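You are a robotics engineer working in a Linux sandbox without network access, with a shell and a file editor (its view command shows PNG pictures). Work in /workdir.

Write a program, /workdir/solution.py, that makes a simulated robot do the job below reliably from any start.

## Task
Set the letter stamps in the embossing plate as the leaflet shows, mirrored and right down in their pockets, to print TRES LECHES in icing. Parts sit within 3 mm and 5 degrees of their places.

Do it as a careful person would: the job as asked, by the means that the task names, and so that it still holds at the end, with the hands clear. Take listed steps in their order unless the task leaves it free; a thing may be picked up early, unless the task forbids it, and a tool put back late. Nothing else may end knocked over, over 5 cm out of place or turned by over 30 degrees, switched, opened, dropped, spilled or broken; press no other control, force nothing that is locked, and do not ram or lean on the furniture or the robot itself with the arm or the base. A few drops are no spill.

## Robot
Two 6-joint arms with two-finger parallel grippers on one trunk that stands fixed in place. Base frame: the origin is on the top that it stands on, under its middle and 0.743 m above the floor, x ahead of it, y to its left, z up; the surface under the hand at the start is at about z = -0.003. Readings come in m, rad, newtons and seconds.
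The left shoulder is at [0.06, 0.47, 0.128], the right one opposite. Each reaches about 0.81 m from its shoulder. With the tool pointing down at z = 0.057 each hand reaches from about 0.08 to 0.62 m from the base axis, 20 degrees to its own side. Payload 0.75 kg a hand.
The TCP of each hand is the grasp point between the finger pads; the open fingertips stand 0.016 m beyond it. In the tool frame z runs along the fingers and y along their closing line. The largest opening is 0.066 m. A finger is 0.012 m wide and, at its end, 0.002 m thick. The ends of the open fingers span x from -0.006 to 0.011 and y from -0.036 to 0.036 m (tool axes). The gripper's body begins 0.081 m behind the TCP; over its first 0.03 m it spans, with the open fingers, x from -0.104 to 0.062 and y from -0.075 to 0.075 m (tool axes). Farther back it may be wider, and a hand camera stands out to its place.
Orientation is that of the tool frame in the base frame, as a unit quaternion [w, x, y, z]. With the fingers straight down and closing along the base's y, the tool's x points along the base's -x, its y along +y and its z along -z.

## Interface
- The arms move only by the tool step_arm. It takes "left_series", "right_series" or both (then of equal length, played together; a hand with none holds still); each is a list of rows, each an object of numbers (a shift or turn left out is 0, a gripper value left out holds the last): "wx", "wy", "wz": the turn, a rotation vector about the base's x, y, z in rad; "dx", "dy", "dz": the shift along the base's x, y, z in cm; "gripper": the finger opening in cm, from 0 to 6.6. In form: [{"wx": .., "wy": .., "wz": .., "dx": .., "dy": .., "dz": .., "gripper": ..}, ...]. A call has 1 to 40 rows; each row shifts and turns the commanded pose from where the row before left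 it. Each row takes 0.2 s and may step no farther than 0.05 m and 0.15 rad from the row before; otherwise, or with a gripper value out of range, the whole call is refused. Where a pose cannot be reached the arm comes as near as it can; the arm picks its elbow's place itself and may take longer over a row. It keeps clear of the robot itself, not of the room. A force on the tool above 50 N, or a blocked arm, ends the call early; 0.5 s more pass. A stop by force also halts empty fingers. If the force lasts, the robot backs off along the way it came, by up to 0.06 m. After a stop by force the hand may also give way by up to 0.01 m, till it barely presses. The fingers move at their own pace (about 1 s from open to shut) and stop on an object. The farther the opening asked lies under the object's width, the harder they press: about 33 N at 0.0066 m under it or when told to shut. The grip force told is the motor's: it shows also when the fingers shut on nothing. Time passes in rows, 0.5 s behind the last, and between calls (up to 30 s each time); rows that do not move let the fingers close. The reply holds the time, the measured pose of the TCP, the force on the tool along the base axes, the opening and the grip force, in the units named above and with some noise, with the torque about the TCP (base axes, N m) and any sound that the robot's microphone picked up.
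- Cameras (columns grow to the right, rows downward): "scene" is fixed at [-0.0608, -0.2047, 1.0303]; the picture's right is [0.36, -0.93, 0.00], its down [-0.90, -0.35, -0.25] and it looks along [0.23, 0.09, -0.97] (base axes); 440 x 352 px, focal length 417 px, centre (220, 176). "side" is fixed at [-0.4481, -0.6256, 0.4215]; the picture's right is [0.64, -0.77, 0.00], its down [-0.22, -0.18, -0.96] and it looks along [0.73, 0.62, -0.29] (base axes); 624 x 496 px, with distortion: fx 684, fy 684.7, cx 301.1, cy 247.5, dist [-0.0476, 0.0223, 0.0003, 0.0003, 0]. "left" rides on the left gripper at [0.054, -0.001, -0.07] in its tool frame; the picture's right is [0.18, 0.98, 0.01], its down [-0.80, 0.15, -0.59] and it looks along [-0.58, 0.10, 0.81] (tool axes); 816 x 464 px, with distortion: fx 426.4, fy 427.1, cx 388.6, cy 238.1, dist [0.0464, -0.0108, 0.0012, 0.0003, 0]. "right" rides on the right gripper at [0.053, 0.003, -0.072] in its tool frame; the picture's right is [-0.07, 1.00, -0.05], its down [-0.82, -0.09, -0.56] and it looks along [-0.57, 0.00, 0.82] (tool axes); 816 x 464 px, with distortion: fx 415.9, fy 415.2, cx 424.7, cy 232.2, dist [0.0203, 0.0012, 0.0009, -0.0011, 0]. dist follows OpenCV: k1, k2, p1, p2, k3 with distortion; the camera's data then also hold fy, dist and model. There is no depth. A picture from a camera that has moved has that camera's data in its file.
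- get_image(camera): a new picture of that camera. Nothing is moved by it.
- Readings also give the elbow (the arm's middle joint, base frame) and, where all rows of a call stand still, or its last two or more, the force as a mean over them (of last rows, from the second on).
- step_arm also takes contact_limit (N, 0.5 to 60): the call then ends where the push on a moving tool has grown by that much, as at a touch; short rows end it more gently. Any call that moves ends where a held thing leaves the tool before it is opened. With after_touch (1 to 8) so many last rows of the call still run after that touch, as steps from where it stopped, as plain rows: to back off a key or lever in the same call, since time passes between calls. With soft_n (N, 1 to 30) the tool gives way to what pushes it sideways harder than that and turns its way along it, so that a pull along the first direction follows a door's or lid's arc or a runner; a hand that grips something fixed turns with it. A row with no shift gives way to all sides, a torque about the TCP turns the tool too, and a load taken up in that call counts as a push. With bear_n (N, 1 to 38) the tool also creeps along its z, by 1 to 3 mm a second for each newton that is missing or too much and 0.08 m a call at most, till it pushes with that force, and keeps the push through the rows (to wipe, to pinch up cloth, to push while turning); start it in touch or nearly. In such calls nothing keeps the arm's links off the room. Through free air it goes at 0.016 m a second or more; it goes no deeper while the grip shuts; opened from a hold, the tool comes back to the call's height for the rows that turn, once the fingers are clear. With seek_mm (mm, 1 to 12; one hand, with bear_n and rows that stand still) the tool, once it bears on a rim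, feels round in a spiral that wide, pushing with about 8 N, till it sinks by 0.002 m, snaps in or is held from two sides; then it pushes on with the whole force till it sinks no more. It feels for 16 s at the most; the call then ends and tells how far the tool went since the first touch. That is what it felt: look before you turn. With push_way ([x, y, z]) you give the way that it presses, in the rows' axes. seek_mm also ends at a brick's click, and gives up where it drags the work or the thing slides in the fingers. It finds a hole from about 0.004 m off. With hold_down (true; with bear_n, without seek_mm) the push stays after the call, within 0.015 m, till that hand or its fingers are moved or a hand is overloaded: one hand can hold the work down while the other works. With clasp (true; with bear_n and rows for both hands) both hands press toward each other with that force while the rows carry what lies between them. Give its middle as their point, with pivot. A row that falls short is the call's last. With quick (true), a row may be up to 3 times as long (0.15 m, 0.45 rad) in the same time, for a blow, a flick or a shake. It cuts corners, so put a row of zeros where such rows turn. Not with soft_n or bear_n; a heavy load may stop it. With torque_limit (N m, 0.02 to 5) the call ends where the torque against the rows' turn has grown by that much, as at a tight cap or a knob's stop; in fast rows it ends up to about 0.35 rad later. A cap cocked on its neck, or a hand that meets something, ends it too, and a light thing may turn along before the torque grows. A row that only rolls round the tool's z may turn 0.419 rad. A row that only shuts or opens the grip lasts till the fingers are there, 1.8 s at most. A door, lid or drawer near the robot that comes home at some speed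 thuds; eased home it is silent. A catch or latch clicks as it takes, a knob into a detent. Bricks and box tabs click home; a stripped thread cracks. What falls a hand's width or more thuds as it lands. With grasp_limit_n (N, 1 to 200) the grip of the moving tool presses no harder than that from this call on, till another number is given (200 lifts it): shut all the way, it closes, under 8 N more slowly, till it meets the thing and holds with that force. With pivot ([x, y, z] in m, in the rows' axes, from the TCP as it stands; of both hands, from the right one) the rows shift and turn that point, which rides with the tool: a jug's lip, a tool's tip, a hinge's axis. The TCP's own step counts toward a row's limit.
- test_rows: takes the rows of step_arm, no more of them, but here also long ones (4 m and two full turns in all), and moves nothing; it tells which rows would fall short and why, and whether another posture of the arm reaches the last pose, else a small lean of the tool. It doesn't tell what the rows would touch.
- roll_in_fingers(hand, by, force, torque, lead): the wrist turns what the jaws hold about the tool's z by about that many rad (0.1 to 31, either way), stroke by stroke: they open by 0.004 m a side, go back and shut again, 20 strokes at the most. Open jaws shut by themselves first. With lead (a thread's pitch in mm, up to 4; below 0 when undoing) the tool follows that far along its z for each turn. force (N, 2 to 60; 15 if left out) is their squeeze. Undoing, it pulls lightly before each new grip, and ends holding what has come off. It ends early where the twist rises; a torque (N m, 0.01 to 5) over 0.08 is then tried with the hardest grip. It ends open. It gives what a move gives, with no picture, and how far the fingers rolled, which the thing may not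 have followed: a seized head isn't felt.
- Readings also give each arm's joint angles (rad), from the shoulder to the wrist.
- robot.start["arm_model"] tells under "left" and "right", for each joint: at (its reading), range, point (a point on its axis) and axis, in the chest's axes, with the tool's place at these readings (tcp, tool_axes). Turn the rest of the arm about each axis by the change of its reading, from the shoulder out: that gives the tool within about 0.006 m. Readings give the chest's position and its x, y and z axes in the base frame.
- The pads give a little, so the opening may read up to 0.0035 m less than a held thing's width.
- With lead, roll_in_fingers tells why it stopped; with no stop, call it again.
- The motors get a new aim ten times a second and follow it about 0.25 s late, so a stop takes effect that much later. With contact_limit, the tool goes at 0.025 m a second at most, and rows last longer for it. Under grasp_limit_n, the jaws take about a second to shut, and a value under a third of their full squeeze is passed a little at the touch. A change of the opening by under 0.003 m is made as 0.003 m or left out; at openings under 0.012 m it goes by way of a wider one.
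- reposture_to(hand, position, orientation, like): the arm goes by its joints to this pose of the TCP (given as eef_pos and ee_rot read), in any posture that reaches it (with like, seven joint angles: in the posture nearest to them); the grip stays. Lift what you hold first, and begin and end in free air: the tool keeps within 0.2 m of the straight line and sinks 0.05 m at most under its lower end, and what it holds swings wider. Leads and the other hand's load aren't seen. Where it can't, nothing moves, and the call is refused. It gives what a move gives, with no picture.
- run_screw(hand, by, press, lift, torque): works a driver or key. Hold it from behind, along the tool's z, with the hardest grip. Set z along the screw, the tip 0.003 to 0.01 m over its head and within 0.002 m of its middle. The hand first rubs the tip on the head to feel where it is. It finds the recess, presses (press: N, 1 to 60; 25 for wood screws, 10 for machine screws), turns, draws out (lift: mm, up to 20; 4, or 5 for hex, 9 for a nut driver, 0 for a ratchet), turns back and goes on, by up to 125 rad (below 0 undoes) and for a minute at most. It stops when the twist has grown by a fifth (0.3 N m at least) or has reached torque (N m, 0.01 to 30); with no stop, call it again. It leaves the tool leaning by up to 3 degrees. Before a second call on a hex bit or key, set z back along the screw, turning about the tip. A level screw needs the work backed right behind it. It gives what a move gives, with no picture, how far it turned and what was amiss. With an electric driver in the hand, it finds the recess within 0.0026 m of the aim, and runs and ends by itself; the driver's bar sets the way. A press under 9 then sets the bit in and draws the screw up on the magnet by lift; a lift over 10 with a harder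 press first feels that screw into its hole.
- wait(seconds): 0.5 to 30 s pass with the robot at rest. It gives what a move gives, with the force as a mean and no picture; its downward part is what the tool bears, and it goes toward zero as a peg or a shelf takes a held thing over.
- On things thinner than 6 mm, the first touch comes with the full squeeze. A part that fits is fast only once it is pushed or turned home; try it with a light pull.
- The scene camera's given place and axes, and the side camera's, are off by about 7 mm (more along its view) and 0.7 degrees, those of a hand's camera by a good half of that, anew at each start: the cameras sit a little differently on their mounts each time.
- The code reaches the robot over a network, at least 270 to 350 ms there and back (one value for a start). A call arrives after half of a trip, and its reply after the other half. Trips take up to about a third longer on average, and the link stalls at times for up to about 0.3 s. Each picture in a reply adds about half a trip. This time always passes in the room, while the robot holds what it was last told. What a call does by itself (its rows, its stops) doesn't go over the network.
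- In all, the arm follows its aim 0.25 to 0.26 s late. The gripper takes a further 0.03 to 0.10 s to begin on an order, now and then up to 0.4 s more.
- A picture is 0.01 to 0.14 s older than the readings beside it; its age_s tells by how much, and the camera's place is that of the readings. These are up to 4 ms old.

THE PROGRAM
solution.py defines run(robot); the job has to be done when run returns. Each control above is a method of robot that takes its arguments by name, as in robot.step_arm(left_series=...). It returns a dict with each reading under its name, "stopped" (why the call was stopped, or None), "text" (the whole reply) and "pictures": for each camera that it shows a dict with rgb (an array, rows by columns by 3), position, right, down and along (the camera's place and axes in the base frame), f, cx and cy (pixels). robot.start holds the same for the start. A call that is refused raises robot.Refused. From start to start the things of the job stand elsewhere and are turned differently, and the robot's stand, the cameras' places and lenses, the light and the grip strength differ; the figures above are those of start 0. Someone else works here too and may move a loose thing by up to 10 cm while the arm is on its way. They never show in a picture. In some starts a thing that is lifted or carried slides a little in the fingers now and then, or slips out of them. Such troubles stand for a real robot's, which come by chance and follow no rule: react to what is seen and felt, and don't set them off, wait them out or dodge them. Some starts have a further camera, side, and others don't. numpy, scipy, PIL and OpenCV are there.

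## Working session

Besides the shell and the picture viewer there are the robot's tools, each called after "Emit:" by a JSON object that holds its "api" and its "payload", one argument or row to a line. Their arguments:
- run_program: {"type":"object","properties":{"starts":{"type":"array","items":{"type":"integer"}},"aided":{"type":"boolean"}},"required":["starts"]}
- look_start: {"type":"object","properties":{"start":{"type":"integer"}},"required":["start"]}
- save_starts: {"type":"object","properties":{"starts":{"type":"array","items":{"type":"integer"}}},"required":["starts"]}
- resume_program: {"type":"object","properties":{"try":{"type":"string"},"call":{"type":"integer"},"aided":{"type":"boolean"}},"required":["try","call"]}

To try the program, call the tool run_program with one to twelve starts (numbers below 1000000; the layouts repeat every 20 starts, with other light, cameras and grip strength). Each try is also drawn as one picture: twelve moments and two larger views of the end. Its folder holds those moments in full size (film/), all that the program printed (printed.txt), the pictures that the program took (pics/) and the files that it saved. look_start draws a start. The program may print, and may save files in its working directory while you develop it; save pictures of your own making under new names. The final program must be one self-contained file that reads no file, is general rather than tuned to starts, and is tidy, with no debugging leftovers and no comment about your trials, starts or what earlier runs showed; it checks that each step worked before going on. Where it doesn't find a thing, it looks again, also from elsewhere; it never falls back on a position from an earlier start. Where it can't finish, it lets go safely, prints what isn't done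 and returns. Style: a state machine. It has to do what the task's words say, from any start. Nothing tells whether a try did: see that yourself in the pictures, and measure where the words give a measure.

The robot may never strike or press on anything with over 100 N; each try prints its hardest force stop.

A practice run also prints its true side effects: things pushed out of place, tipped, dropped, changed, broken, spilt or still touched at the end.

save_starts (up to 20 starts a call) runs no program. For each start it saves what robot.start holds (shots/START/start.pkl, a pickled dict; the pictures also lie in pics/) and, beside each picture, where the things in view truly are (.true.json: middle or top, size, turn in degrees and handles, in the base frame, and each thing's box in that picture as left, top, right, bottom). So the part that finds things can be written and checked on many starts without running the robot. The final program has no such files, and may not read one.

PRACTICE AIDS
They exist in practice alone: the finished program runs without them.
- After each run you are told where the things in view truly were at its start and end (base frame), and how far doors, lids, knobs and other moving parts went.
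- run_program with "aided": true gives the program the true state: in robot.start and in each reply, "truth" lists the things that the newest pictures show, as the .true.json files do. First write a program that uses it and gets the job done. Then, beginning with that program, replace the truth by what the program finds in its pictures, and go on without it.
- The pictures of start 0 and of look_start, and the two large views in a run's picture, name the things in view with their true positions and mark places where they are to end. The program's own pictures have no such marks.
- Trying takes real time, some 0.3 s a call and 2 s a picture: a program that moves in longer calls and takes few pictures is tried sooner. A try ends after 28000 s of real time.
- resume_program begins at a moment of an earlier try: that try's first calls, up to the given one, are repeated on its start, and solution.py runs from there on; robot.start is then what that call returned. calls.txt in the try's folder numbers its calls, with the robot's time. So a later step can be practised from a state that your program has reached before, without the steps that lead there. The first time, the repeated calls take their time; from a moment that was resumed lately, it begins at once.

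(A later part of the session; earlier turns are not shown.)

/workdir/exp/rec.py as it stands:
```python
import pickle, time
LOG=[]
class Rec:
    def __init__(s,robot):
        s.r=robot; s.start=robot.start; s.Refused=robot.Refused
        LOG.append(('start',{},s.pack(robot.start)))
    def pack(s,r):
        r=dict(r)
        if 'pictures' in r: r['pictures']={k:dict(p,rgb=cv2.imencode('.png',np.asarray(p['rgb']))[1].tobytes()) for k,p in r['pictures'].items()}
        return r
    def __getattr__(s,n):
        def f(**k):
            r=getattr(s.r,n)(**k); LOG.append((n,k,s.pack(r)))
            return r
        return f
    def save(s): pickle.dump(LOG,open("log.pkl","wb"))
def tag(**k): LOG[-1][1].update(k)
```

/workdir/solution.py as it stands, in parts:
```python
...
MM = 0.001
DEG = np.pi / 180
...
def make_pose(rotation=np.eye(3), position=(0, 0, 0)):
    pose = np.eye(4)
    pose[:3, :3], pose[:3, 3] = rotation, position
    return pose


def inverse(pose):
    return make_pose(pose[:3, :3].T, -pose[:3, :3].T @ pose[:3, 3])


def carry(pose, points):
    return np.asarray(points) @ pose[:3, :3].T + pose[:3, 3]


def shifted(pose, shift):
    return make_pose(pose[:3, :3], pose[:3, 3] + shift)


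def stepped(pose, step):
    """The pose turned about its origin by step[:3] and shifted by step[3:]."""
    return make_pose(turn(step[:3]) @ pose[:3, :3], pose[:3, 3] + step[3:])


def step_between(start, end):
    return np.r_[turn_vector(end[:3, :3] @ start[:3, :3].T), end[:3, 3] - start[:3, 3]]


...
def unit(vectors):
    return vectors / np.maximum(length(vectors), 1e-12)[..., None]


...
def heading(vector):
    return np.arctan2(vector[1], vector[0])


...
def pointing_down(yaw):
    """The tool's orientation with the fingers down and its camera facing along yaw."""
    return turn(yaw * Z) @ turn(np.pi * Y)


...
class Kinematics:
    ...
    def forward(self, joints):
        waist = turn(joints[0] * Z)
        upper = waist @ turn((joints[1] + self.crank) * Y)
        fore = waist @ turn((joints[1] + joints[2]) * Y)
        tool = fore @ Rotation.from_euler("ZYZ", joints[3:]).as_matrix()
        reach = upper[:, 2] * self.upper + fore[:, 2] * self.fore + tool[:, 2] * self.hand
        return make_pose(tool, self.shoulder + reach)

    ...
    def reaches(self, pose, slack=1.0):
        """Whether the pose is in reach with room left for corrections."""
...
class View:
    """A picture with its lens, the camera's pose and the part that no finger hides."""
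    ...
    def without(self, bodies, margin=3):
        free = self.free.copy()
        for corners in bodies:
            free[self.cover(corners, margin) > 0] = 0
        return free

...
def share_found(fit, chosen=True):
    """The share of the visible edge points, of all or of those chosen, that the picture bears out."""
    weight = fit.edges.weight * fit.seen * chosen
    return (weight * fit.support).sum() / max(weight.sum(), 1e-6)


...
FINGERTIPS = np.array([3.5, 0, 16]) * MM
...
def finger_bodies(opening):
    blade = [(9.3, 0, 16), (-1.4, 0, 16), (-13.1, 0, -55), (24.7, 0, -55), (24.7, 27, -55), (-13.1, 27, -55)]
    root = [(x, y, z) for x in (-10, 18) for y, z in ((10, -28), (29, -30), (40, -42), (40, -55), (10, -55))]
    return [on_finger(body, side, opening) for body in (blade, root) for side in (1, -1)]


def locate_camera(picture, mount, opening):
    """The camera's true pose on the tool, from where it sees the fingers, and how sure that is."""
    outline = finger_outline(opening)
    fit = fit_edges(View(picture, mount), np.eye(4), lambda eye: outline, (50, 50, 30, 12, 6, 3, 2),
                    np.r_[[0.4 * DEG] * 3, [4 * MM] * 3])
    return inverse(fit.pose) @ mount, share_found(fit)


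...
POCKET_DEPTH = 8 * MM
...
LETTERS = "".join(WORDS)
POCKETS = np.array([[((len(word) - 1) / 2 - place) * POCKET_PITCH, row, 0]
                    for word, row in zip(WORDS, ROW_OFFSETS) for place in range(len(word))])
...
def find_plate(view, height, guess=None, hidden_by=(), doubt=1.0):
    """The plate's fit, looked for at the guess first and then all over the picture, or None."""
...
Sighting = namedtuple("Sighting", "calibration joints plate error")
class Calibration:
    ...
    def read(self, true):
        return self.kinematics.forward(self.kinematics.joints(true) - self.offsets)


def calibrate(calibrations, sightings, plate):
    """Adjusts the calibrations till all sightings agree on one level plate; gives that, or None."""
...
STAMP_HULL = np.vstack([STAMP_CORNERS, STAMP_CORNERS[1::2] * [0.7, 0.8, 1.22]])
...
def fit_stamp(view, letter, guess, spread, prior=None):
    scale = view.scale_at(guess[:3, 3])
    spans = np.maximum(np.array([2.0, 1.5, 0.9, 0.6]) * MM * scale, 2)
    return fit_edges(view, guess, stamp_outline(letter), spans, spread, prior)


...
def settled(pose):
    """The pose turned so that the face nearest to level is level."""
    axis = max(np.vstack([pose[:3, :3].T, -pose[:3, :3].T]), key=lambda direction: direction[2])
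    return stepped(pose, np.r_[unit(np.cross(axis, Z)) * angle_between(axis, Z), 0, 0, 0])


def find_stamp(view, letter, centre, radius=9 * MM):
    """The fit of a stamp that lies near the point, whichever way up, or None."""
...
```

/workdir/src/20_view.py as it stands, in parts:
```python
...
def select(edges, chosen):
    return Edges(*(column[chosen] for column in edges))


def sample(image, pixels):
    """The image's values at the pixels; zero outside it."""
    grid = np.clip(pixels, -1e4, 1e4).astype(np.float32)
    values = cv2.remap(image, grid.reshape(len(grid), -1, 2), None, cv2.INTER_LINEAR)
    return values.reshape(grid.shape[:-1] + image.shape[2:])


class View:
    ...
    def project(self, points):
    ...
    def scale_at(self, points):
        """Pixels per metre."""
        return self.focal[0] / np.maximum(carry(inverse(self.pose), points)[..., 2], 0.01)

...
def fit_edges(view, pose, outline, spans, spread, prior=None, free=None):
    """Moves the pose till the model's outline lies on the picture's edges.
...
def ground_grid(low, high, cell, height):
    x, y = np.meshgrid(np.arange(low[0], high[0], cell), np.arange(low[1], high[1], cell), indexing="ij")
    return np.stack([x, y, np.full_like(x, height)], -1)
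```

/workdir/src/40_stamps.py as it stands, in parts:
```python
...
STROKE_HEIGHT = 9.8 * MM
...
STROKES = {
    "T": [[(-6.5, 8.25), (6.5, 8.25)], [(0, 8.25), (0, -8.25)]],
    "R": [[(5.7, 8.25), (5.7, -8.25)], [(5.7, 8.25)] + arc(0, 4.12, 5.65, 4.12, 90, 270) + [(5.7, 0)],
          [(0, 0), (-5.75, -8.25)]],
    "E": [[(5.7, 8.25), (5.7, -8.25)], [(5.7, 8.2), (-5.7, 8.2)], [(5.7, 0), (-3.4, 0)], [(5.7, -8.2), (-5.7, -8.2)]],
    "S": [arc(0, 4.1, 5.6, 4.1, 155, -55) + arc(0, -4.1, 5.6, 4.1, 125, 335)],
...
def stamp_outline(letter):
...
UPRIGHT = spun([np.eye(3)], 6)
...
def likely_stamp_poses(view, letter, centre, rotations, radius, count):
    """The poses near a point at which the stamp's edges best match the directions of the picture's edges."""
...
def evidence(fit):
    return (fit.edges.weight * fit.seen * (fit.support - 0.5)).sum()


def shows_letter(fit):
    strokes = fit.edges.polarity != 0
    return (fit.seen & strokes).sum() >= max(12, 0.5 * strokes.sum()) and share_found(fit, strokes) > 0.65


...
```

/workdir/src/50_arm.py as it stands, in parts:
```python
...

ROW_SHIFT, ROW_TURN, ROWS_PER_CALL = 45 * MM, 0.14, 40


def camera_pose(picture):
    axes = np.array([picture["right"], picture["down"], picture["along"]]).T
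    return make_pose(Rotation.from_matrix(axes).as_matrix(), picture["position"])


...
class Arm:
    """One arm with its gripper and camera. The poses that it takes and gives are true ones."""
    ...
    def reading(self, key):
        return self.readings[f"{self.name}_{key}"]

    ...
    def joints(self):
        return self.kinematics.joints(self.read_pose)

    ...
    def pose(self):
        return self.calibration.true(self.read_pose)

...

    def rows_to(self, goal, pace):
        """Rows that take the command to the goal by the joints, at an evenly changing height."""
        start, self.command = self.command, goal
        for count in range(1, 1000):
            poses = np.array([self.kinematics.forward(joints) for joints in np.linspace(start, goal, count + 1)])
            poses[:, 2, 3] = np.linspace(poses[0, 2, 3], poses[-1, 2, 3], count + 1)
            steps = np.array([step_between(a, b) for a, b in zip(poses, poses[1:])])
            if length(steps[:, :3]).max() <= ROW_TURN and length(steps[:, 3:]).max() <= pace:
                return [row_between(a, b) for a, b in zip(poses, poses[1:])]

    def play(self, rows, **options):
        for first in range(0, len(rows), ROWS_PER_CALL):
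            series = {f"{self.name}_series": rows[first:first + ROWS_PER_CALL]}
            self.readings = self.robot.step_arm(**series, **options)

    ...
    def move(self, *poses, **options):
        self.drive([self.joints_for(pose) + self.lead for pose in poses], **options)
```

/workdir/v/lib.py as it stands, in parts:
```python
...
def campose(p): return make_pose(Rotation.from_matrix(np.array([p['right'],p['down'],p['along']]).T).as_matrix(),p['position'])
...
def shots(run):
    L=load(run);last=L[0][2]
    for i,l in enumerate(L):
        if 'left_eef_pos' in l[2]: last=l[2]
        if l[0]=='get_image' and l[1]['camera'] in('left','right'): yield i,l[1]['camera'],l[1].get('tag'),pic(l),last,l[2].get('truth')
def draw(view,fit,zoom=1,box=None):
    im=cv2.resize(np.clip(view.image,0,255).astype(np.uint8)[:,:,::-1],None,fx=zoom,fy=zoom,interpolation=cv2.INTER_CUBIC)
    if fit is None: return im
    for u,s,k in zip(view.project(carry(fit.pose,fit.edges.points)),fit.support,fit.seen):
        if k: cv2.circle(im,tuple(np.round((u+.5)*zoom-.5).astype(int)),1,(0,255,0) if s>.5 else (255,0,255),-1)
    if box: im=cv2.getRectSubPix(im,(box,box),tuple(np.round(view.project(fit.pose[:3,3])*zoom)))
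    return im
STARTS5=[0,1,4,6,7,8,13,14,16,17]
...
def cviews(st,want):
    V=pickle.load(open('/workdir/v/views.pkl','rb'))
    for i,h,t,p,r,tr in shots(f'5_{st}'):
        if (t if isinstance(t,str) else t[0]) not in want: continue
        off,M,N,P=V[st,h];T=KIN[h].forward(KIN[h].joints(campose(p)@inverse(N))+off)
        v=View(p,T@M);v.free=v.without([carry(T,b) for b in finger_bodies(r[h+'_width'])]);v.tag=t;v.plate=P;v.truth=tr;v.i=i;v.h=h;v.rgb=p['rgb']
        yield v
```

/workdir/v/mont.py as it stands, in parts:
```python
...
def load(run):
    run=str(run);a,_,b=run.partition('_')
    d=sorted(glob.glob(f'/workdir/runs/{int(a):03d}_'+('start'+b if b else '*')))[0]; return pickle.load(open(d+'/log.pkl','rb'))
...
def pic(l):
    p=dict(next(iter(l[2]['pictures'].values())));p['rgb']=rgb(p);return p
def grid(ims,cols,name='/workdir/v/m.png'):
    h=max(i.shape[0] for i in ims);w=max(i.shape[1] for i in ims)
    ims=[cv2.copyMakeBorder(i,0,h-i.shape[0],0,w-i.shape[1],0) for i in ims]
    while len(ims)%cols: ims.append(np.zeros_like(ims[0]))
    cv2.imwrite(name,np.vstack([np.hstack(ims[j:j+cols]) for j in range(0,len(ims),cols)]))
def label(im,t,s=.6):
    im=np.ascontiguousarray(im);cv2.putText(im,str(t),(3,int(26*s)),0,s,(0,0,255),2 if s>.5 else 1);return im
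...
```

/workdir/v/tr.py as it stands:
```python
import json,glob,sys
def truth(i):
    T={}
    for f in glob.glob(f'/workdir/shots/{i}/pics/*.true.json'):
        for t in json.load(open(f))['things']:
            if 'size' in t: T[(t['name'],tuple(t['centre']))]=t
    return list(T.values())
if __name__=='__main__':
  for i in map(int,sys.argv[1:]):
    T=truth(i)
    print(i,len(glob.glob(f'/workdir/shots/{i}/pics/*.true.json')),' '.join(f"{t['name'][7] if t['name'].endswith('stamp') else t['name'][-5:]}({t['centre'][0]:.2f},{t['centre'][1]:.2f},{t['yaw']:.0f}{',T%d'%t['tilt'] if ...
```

```bash
cd /workdir
python3 - <<'E'
s=open('/workdir/src/50_arm.py').read()
s=s.replace('''def camera_pose(picture):''','''Shot = namedtuple("Shot", "picture joints opening")


def camera_pose(picture):''').replace('''0.14, 40

''','''0.14, 40
''')
s=s.replace('''    def rows_to(self''','''    def shot(self):
        picture = self.picture()
        return Shot(picture, self.kinematics.joints(camera_pose(picture) @ inverse(self.told_mount)), self.opening)

    def view(self, shot):
        tool = self.kinematics.forward(shot.joints + self.calibration.offsets)
        view = View(shot.picture, tool @ self.calibration.mount)
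        view.free = view.without(carry(tool, body) for body in finger_bodies(shot.opening))
        return view

    def look(self):
        return self.view(self.shot())

    def tool_in(self, view):
        return view.pose @ inverse(self.calibration.mount)

    def rows_to(self''')
s=s.rstrip('\n')+'''

    def sink_to(self, pose, heights):
        """Comes down along the tool's axis in stages; each one shows how far the joints trail."""
        for height in heights:
            self.move(shifted(pose, -height * pose[:3, 2]), pace=max(height / 2, 4 * MM), rest=1)
            self.lead = self.command - self.joints

    def grip(self, opening, **options):
        self.play([{"gripper": 100 * opening}, {}], **options)


'''
open('/workdir/src/50_arm.py','w').write(s)
E
cat > exp/cal.py <<'E'
def setup(r):
    A={h:Arm(r,h) for h in('left','right')}
    for a in A.values():
        a.park=make_pose(pointing_down(0),[.28,.42*a.side,.3]);a.move(a.park)
    sightings=[];plate=None
    for a in A.values():
        s=a.side;shots=[]
        for y in(.35,.23,.11):
            a.move(make_pose(pointing_down(-s*90*DEG),[.27,y*s,.33]),rest=2);shots.append(a.shot())
        ms=[locate_camera(x.picture,a.told_mount,x.opening) for x in shots]
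        a.calibration.mount=stepped(a.told_mount,np.median([step_between(a.told_mount,m) for m,k in ms if k>.7],0))
        def sight(x):
            v=a.view(x);f=find_plate(v,.014,plate,doubt=3)
            if f: sightings.append(Sighting(a.calibration,x.joints,inverse(v.pose)@f.pose,f.error));return f.pose
            print('no plate');return plate
        for x in shots: plate=sight(x)
        c=plate[:3,3];S=a.kinematics.shoulder
        for dx,dy,z,psi in [(-.05,.06,.15,0),(-.02,.0,.13,70),(0,.07,.09,-90)]:
            p=np.array([c[0]+dx,c[1]+dy*s,z]);d=np.linalg.norm((p-S)[:2])
            if d>.53: p[:2]=S[:2]+(p-S)[:2]*.53/d
            a.move(make_pose(pointing_down(psi*s*DEG),p),rest=2);plate=sight(a.shot())
        a.move(shifted(a.pose,.06*Z),a.park)
    plate=calibrate([a.calibration for a in A.values()],sightings,plate)
    return A,plate
E
cat > exp/e4.py <<'E'
def run(robot):
    r=Rec(robot)
    try:
        A,plate=setup(r)
        T=[t for t in r.get_image(camera='scene')['truth'] if t['name'].endswith('stamp') and t['tilt']==0]
        done=[];n=0
        for k,c in enumerate(LETTERS):
            t=next((t for t in T if t['name'][7].upper()==c),None)
            if t is None: continue
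            T.remove(t);p=np.array(t['centre']);a=A['left' if p[1]>0 else 'right'];S=a.kinematics.shoulder
            seat=plate@make_pose(position=POCKETS[k]+(9*MM-POCKET_DEPTH)*Z)
            G=make_pose(pointing_down(0 if a.side>0 else np.pi),[0,0,0])@make_pose(position=-FINGERTIPS)
            if not a.kinematics.reaches(seat@G): continue
            u=unit((p-S)*[1,1,0])
            a.move(make_pose(pointing_down(heading(u)),p+.11*Z-.03*u),rest=2)
            f=find_stamp(a.look(),c,p,12*MM)
            if f is None or not a.kinematics.reaches(f.pose@G) or not a.kinematics.reaches(shifted(f.pose@G,.1*Z)): print(c,'skip');a.move(a.park);continue
            st=settled(f.pose);a.grip(.04)
            a.move(shifted(st@G,.08*Z));a.sink_to(st@G,[.035])
            v=a.look();f=find_stamp(v,c,st[:3,3]);tag(tag='hover',c=c,cam=v.pose,tool=a.tool_in(v),fit=f and f.pose)
            if f is None: print(c,'none');a.move(a.park);continue
            st=settled(f.pose);a.sink_to(st@G,[.02,.008,0]);e1=step_between(st@G,a.pose)
            a.grip(0,grasp_limit_n=20);held=inverse(a.pose)@st;w=a.opening
            a.move(shifted(st@G,.03*Z),pace=.01);a.move(shifted(st@G,.09*Z),shifted(seat@G,.09*Z));a.sink_to(seat@G,[.045,.025])
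            for h in(.016,.012):
                v=a.look();tool=a.tool_in(v);held[1,3]=0
                sp=np.r_[[3*DEG]*3,[2*MM]*3];f=fit_stamp(v,c,tool@held,sp);f=fit_stamp(v,c,f.pose,sp);held=inverse(tool)@f.pose
                pf=find_plate(v,plate[2,3],plate,[carry(x,STAMP_HULL) for x in [f.pose]+[plate@d for d in done]])
                tag(tag='aim',c=c,k=k,cam=v.pose,tool=tool,fit=f.pose,plate=pf and pf.pose,done=list(done))
                seat=(pf.pose if pf else plate)@make_pose(position=POCKETS[k]+(9*MM-POCKET_DEPTH)*Z)
                goal=seat@inverse(held);a.sink_to(goal,[h])
            e=step_between(seat,a.pose@held)
            print(c,a.name[0],'grasp err',(e1[3:]/MM).round(1),'w',w,'held',(step_between(inverse(G),held)/[DEG,DEG,DEG,MM,MM,MM]).round(1),round(share_found(f),2),'aim',(e/[DEG,DEG,DEG,MM,MM,MM]).round(1))
            def show(x):
                tag(tag=x,held=held,seat=seat,pose=a.pose)
                print('   ',x,(step_between(seat,a.pose@held)/[DEG,DEG,DEG,MM,MM,MM]).round(1),a.reading('contact_force'),a.readings['stopped'] or '')
            if n%2==0:
                for h in(.006,.002,-.002,-.007):
                    a.move(shifted(goal,h*Z),pace=.002,rest=2);show('push')
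            else:
                a.play([{}]*10,bear_n=6,seek_mm=3);show('seek');print([l for l in a.readings['text'].split('\n') if not l.startswith(('left_','right_','chest'))])
            n+=1
            v=a.look();tag(tag='in',c=c,k=k,cam=v.pose,tool=a.tool_in(v),fit=a.tool_in(v)@held,plate=plate,done=list(done))
            a.grip(.034);show('open');a.command=a.joints+a.lead
            a.move(shifted(goal,.045*Z),pace=.01,rest=2);show('up')
            v=a.look();tag(tag='after',c=c,k=k,cam=v.pose,tool=a.tool_in(v),fit=seat,plate=plate,done=list(done))
            done.append(make_pose(position=POCKETS[k]+(9*MM-POCKET_DEPTH)*Z))
            a.move(shifted(goal,.1*Z),a.park)
    finally: r.save()
E
cat src/*.py exp/rec.py exp/cal.py exp/e4.py > solution.py
```

```text
(no output)
```

Emit:
{"api": "run_program", "payload": {
  "starts": [4],
  "aided": true
}}

```text
start 4: the program ran to its end; ended at 216 s after 118 calls; force stops 0; side effects: none; picture: runs/007_start4/film.png
truly, at the start (base frame, m): embossing plate middle [0.325, 0.013, 0.008], turned -86.0 degrees; letter t stamp middle [0.327, 0.312, 0.017], turned -87.0 degrees; letter r stamp middle [0.124, 0.224, 0.009], turned -45.0 degrees; letter e stamp middle [0.226, 0.301, 0.017], turned 136.0 degrees; letter s stamp middle [0.341, 0.177, 0.017], turned 121.0 degrees; letter l stamp middle [0.273, -0.245, 0.017], turned -127.0 degrees; letter e stamp middle [0.479, -0.305, 0.008], turned 70.0 degrees; letter c stamp middle [0.238, -0.297, 0.017], turned -47.0 degrees; letter h stamp middle [0.24, 0.263, 0.017], turned -40.0 degrees; letter e stamp middle [0.399, -0.161, 0.017], turned -115.0 degrees; letter s stamp middle [0.316, -0.249, 0.017], turned 142.0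 degrees; letter a stamp middle [0.259, -0.196, 0.017], turned 93.0 degrees; embosser leaflet middle [0.541, 0.008, 0.127], turned -91.0 degrees; letter board middle [0.318, -0.255, 0.003], turned -87.0 degrees; letter p stamp middle [0.196, 0.166, 0.017], turned -75.0 degrees; stamp board middle [0.245, 0.234, 0.003], turned -83.0 degrees
truly, at the end (base frame, m): embossing plate middle [0.325, 0.009, 0.008], turned -85.0 degrees; letter t stamp middle [0.327, 0.312, 0.017], turned -87.0 degrees; letter r stamp middle [0.124, 0.224, 0.009], turned -45.0 degrees; letter e stamp middle [0.226, 0.301, 0.017], turned 136.0 degrees; letter s stamp middle [0.341, 0.177, 0.017], turned 121.0 degrees; letter l stamp middle [0.304, -0.061, 0.02], turned -85.0 degrees; letter e stamp middle [0.302, -0.034, 0.02], turned -85.0 degrees; letter c stamp middle [0.299, -0.007, 0.021], turned -85.0 degrees; letter h stamp middle [0.24, 0.263, 0.017], turned -40.0 degrees; letter e stamp middle [0.399, -0.161, 0.017], turned -114.0 degrees; letter s stamp middle [0.316, -0.249, 0.017], turned 142.0 degrees; letter board middle [0.318, -0.255, 0.003], turned -87.0 degrees; stamp board middle [0.245, 0.234, 0.003], turned -83.0 degrees; letter a stamp middle [0.258, -0.196, 0.017], turned 93.0 degrees; letter p stamp middle [0.196, 0.166, 0.017], turned -75.0 degrees
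E skip
S skip
L r grasp err [0.8 0.1 0.9] w 0.023 held [-1.4  0.2 -1.   0.3  0.2 -1.2] 0.86 aim [ 0.1  0.3  0.3  0.7 -1.2 11.7]
    push [ 0.2 -0.4 -0.1  0.6  0.2  7.4] [0.8, 0.2, 7.7] 
    push [ 0.2 -0.4 -0.1  0.6  0.1  7.2] [1.3, 1.8, 16.0] 
    push [ 0.3 -0.5  0.1 -0.2  0.7  0.8] [-0.9, -0.6, 8.5] 
    push [ 0.5 -0.4  0.1 -0.   0.8  0.4] [1.2, 0.5, 17.1] 
    open [ 0.9 -1.  -0.6  5.   0.7  0.9] [-1.3, -5.0, 11.6] 
    up [-2.6  1.4 -0.1 -5.3 -5.2 19.7] [1.2, 1.1, -6.6] 
E r grasp err [3.2 0.9 2.4] w 0.023 held [ 1.9 -0.5  0.6 -2.4 -0.2  2.2] 0.95 aim [ 0.   0.2 -0.1 -0.4 -1.  13.8]
    seek [ 0.5  0.4  0.5  1.4 -4.7  1.8] [2.4, 4.4, 4.1] stopped in row 10 (right hand): it sank and bears again, or is held from two sides; the commanded pose is now the measured one
['time: 157.1', "right joints allow a turn about the tool's z of: [3.665, -2.443]", 'the right tool went since the first touch: [0.0003, -0.0065, -0.0069]', 'stopped in row 10 (right hand): it sank and bears again, or is held from two sides; the commanded pose is now the measured one']
    open [ 0.7  0.4  0.4  1.3 -4.3  0.3] [5.3, 8.7, -0.7] 
    up [-0.9  0.8  0.1 -1.  -5.  34.7] [1.3, 1.6, -6.2] 
C r grasp err [-0.2  0.6 -0.2] w 0.023 held [-0.3  0.4  0.1  0.6  0.1 -0.7] 0.82 aim [-0.5  0.3  0.1  0.5 -1.2  9. ]
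    push [-0.1  0.   0.2 -0.1  0.   5.9] [3.7, 8.0, 1.8] 
    push [-0.1 -0.1  0.2 -0.   0.   3.8] [3.3, 4.9, 2.0] 
    push [ 0.2 -0.2  0.2 -0.   0.4  2.6] [1.3, 1.9, 3.1] 
    push [ 0.5 -0.4  0.1 -0.1  0.7  0.8] [3.7, 6.6, 11.4] 
    open [ 0.8 -0.7 -0.   3.3  1.2  0.4] [4.1, 7.1, 8.1] 
    up [-1.9  0.9 -0.2 -3.4 -6.5 23.7] [0.8, 0.5, -6.8] 
H skip
```

```bash
cd /workdir && cat > v/a.py <<'E'
exec(open('/workdir/v/lib.py').read())
L=load(sys.argv[1]);ims=[]
for i,l in enumerate(L):
    t=l[1].get('tag')
    if l[0]=='get_image' and t in('hover','aim','in','after'):
        p=pic(l);v=View(p,l[1]['cam']);c=v.project(l[1]['fit'][:3,3])
        ims.append(label(cv2.getRectSubPix(p['rgb'][:,:,::-1].copy(),(360,300),tuple(c+[0,30])),f'{i} {t}'))
grid(ims,5)
E
python3 v/a.py 7_4
```

```text
(no output)
```

View /workdir/v/m.png

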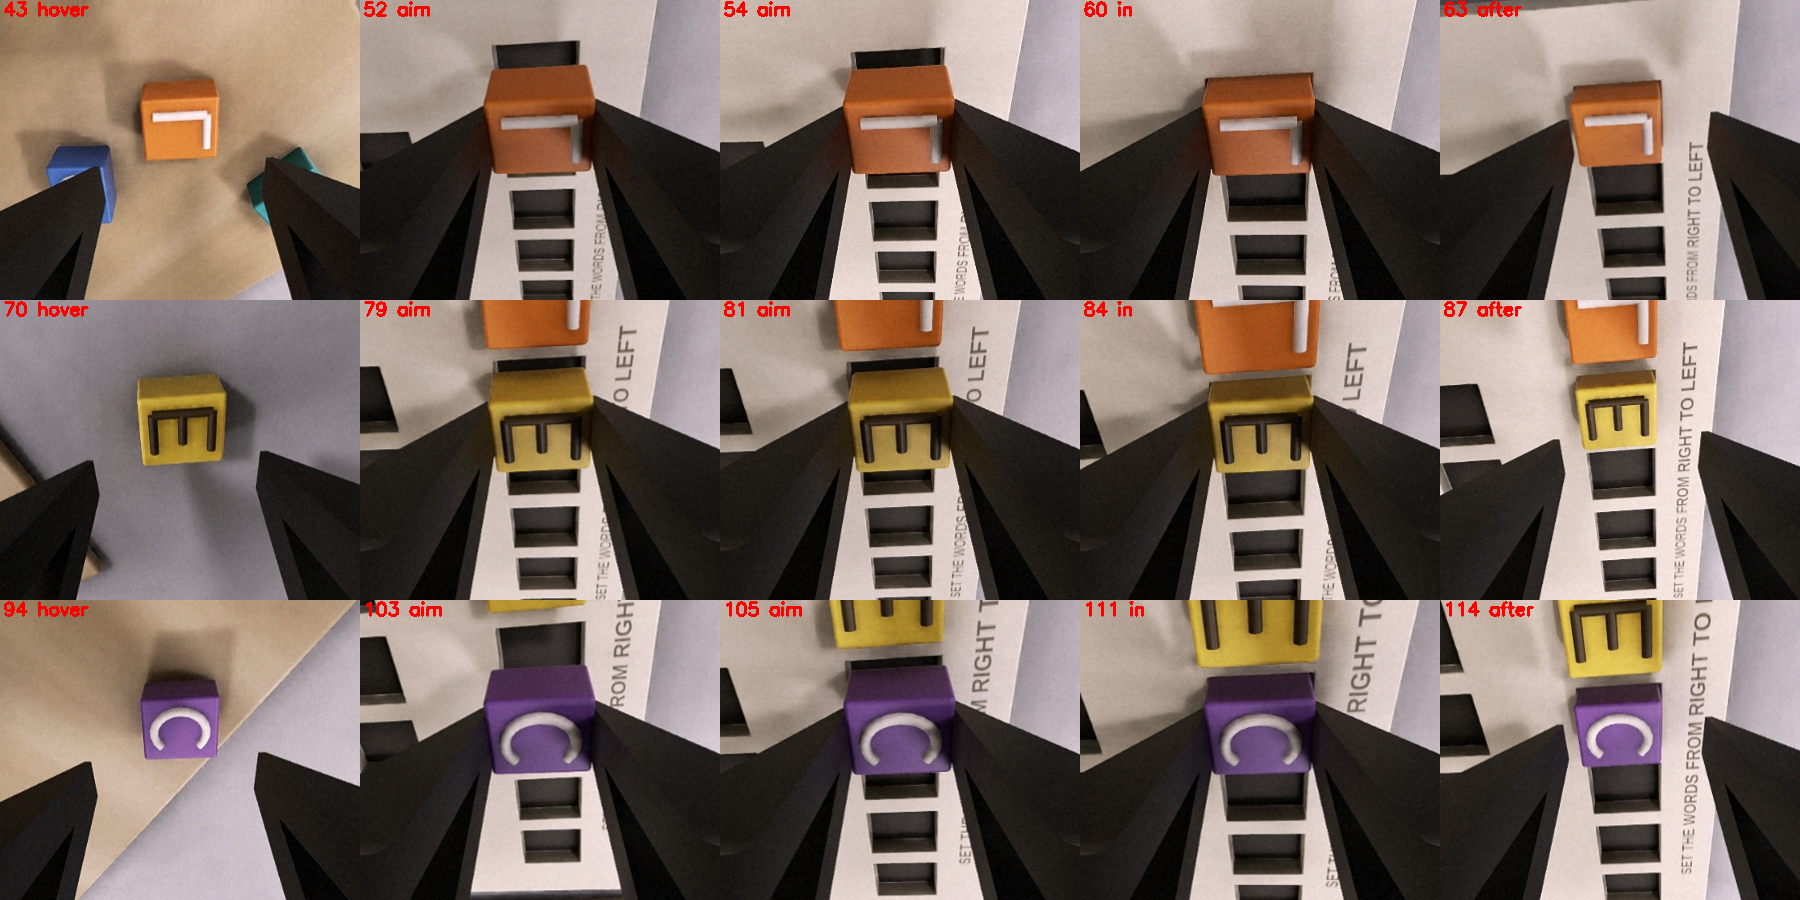

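```bash
cd /workdir
cat > v/a.py <<'E'
exec(open('/workdir/v/lib.py').read())
L=load('7_4')
for i,l in enumerate(L):
    if l[0]=='get_image' and l[1].get('tag') in('in','after'):
        k=l[1];v=View(pic(l),k['cam']);v.free=v.without([carry(k['tool'],b) for b in finger_bodies(.023 if k['tag']=='in' else .034)])
        f=find_stamp(v,k['c'],k['fit'][:3,3])
        if f is None: print(i,'none');continue
        pf=find_plate(v,k['plate'][2,3],k['plate'],[carry(x,STAMP_HULL) for x in [f.pose]+[k['plate']@d for d in k['done']]])
        print(i,k['tag'],k['c'],((carry(inverse(pf.pose),f.pose[:3,3])-POCKETS[k['k']])/MM).round(2),round(share_found(f),2),round(share_found(pf),2),(step_between(k['plate'],pf.pose)/[DEG,DEG,DEG,MM,MM,MM]).round(1))
acc={}
for st in STARTS5:
    for v in cviews(st,['hover']):
        t=v.tag[1];c=t['name'][7].upper()
        if t['tilt']: continue
        f=find_stamp(v,c,np.array(t['centre']),12*MM)
        if f is None or not shows_letter(f): continue
        so=stamp_outline(c)
        def bo(e):
            x=so(e);return select(x,x.polarity==0)
        f=fit_edges(v,settled(f.pose),bo,(3,2,2),np.r_[.3*DEG,.3*DEG,5*DEG,[5*MM]*3])
        g=ground_grid((-.013,-.014),(.013,.014),.0001,STROKE_HEIGHT)
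        im=sample(v.image,v.project(carry(f.pose,g)));side=carry(inverse(f.pose),v.eye)[0]>0
        acc.setdefault((c,side),[]).append(im.transpose(1,0,2)[::-1])
ims=[]
for (c,s),x in sorted(acc.items()):
    im=np.mean(x,0).clip(0,255).astype(np.uint8)[:,:,::-1].copy()
    for k in STROKES[c]: cv2.polylines(im,[np.round(np.array(k)*[10,-10]+[130,139]).astype(np.int32)],False,(0,0,255),1)
    ims.append(label(im,f'{c} {"+" if s else "-"} {len(x)}'))
grid(ims,6)
E
OMP_NUM_THREADS=1 python3 v/a.py
```

```text
60 in L [ 1.8  -0.52  6.34] 0.76 0.95 [ 0.2  0.2 -0.  -0.2  0.5  0.1]
63 after L [ 3.66 -0.2  10.69] 0.8 0.97 [ 0.2  0.2 -0.1 -0.1  0.   0.1]
84 in E [0.1  0.75 2.83] 0.86 0.94 [ 0.1  0.3  1.1 -0.1 -4.2  0.2]
87 after E [-3.5   0.2   2.64] 0.84 0.92 [ 0.2  0.2  0.9 -0.  -4.2  0.2]
111 in C [0.96 0.51 3.93] 0.72 0.96 [ 0.2  0.3  1.  -0.  -4.3  0.1]
114 after C [-0.73  0.67  2.49] 0.81 0.93 [ 0.2  0.3  0.9 -0.1 -4.1  0. ]
```

View /workdir/v/m.png

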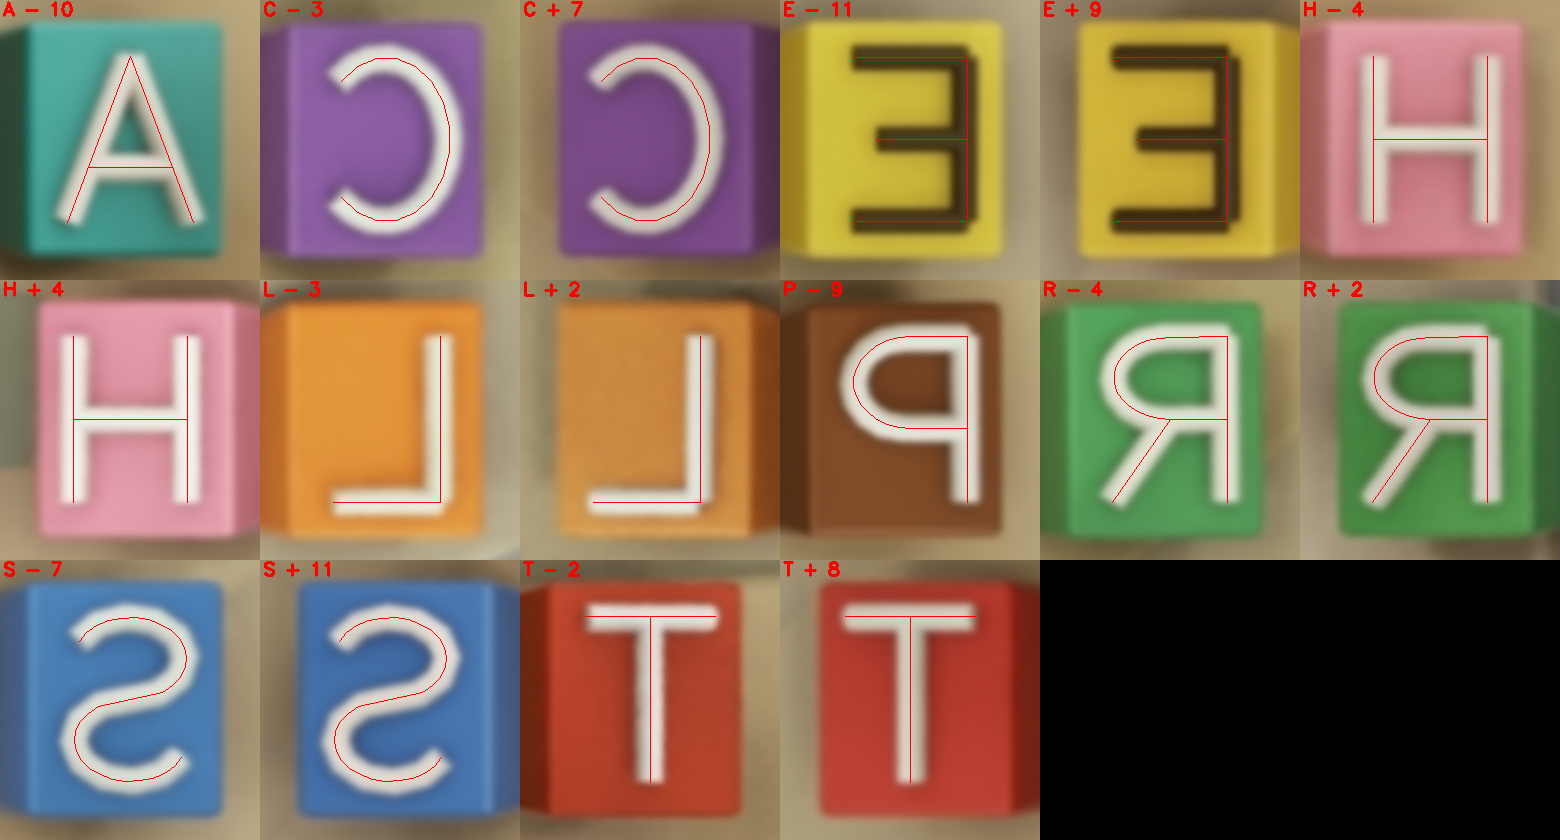

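```bash
cd /workdir && cat v/o0 v/o1 && cat > v/a.py <<'E'
exec(open('/workdir/v/lib.py').read())
ims=pickle.load(open('v/ims0.pkl','rb'))+pickle.load(open('v/ims1.pkl','rb'))
L=load('7_4');l=[l for l in L if l[0]=='get_image'][-1];p=pic(l);v=View(p,campose(p))
ims.append(cv2.resize(cv2.getRectSubPix(p['rgb'][:,:,::-1].copy(),(160,160),tuple(v.project([.24,.263,.017]))),(220,220)))
grid(ims,8)
E
OMP_NUM_THREADS=1 python3 v/a.py
```

```text
0 115 R 0 11 0 [ 0.81  0.78  0.9  -8.25  0.3   1.94] True
0 120 E 90 90 180 [  0.91   0.93   0.     0.39 179.52   1.97] False
0 122 E 90 69 -90 [ 0.92  0.92  0.    0.48 90.26  2.15] False
0 127 H 0 3 2 [ 0.78  0.84  0.67 -3.28  2.37  2.21] True
4 35 R 90 102 -12 [ 0.85  0.87  0.    4.66 11.76  2.04] False
4 37 R 90 90 -116 [  0.89   0.9    0.     0.41 116.45   2.34] False
6 50 E 25 26 -1 [0.85 0.83 0.96 1.38 0.93 1.94] True
6 52 E 25 26 0 [0.96 0.98 0.98 1.65 0.17 2.02] True
6 130 E 22 20 1 [ 0.9   0.93  0.93 -6.36  1.42  2.03] True
6 132 E 22 21 0 [0.94 0.94 0.97 1.61 0.25 2.25] True
7 35 S 31 31 -4 [0.89 0.9  0.91 1.56 3.51 2.03] True
7 37 S 31 31 -3 [0.83 0.82 0.94 0.21 3.47 2.22] True
104 [[0.78, 0.84, 0.93, 0.97, 0.98], [0.76, 0.82, 0.93, 0.99, 0.99], [0.0, 0.72, 0.94, 0.99, 1.0], [-8.25, -3.22, -0.24, 1.91, 4.66], [0.01, 0.03, 0.6, 3.31, 179.52], [0.08, 0.08, 0.13, 2.04, 2.34]]
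8 135 L 0 3 0 [ 0.87  0.85  0.98 -5.05  0.35  0.08] True
8 145 H 22 24 4 [  0.92   0.98   0.89 -11.41   4.5    1.92] True
8 147 H 22 22 1 [ 0.9   0.97  0.73 -3.02  0.58  2.06] True
13 125 E 38 35 0 [ 0.86  0.92  0.81 -1.19  0.14  2.03] True
13 127 E 38 38 1 [0.89 0.9  0.93 0.1  0.6  2.21] True
13 130 H 0 4 -1 [ 0.9   0.91  0.92 -6.11  0.58  0.08] True
14 30 R 90 87 167 [  0.74   0.84   0.52  -0.38 166.72   2.11] False
14 32 R 90 85 171 [  0.83   0.84   0.    -1.19 170.73   2.4 ] False
14 35 L 0 116 175 [  0.94   0.96   0.     0.98 175.26   2.  ] False
14 37 L 0 180 1 [ 0.97  0.99  0.   -0.38  1.18  2.14] False
14 125 T 0 32 2 [ 0.83  0.85  0.84 -9.73  2.04  1.92] True
14 130 E 0 7 3 [ 0.91  0.91  0.94 -1.94  2.68  0.09] True
17 137 H 0 2 0 [0.81 0.88 0.61 1.1  0.22 2.14] False
110 [[0.74, 0.85, 0.92, 0.97, 0.98], [0.78, 0.84, 0.94, 0.99, 1.0], [0.0, 0.74, 0.94, 0.98, 0.99], [-11.41, -4.32, -0.7, 1.01, 2.27], [0.02, 0.06, 0.58, 2.86, 175.26], [0.08, 0.09, 0.13, 2.09, 2.4]]
```

View /workdir/v/m.png

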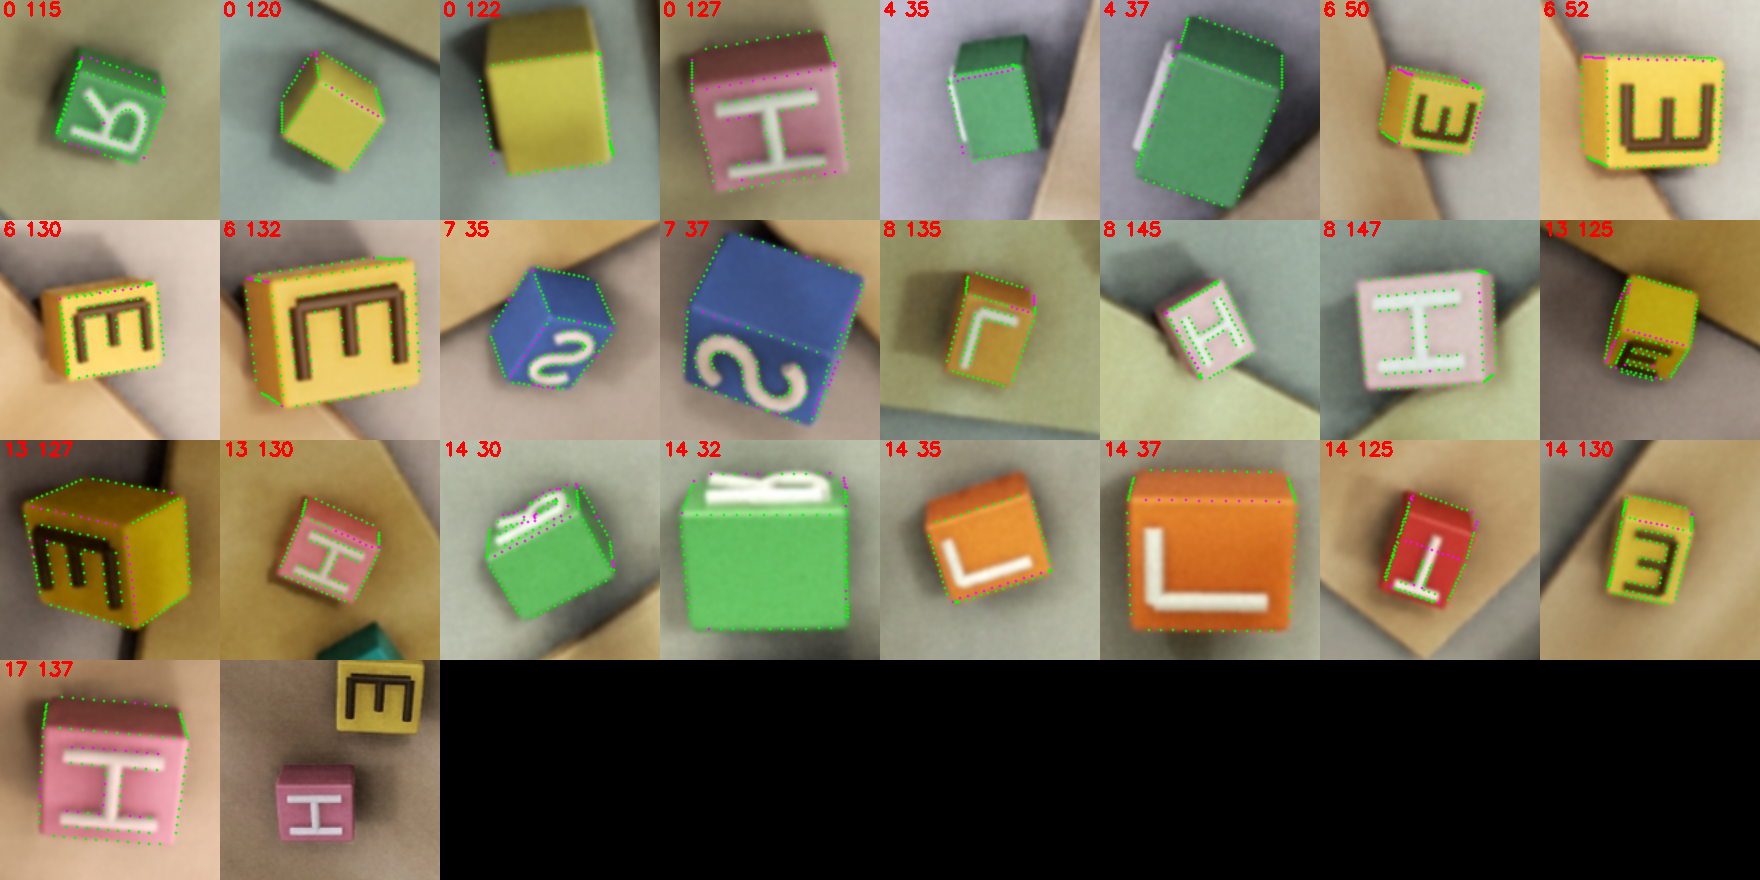

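```bash
cd /workdir && cat > v/a.py <<'E'
exec(open('/workdir/v/lib.py').read())
from tr import truth
import collections
print(collections.Counter(tuple(t['size']) for i in range(40) for t in truth(i) if t['name'].endswith('stamp') or 'plate' in t['name']))
ims=[]
loose = np.r_[[8 * DEG] * 3, [5 * MM] * 3]
def show(v,c,p):
    for g in likely_stamp_poses(v,c,p,UPRIGHT,9*MM,2):
        f=fit_stamp(v,c,g,loose);print(c,((g[:3,3]-p)/MM).round(1),round(heading(g[:3,0])/DEG),round(evidence(f),1),round(share_found(f),2),(step_between(g,f.pose)/[DEG,DEG,DEG,MM,MM,MM]).round(1))
        ims.append(draw(v,f,int(14/(v.scale_at(p)*MM)),440))
for st,I in[(14,[37,125]),(0,[127]),(17,[137])]:
    for v in cviews(st,['hover','look']):
        if v.i in I:
            t=v.tag[1];print(st,v.i,t['centre'],t['yaw'],v.plate[:3,3]);show(v,t['name'][7].upper(),np.array(t['centre']))
grid(ims,4)
E
OMP_NUM_THREADS=1 python3 v/a.py
```

```text
Counter({(0.02, 0.024, 0.02): 478, (0.196, 0.12, 0.019): 40})
14 37 [0.442, 0.411, 0.003] 11.0 [ 0.36134075 -0.04659336  0.011946  ]
L [-9.3  4.1 -3.1] -168 -5.5 0.44 [ 4.3  2.3  0.5 -1.2 -0.2  4. ]
L [-9.3  4.1 -3.1] 12 -3.5 0.46 [ 4.5  0.2  0.3 -1.5 -0.2  4.2]
14 125 [0.375, -0.21, 0.011] -74.0 [ 0.36134075 -0.04659336  0.011946  ]
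T [-5.7  3.5 -1. ] -72 21.2 0.74 [-1.2 -0.4 -2.2 -0.  -0.3 -1.1]
T [-5.7  3.5 -1. ] -78 21.3 0.74 [-1.2 -0.3  3.8 -0.  -0.3 -1.1]
0 127 [0.14, -0.229, 0.015] -91.0 [0.22061333 0.03298369 0.01555121]
H [-3.4 -1.4 -0.7] -90 25.5 0.78 [-2.3 -2.   0.1  0.7  0.9 -3.4]
H [-3.4 -1.4 -0.7] 90 25.6 0.78 [-2.3 -2.   0.1  0.7  0.9 -3.4]
17 137 [0.221, -0.333, 0.01] -86.0 [ 0.26934267 -0.07867038  0.01087775]
H [-8.9 -0.4  0. ] -84 27.4 0.8 [ 0.  -1.7 -1.9 -0.5 -0.1  0.2]
H [-8.9 -0.4  0. ] 96 27.5 0.8 [ 0.  -1.6 -1.9 -0.5 -0.1  0.2]
```

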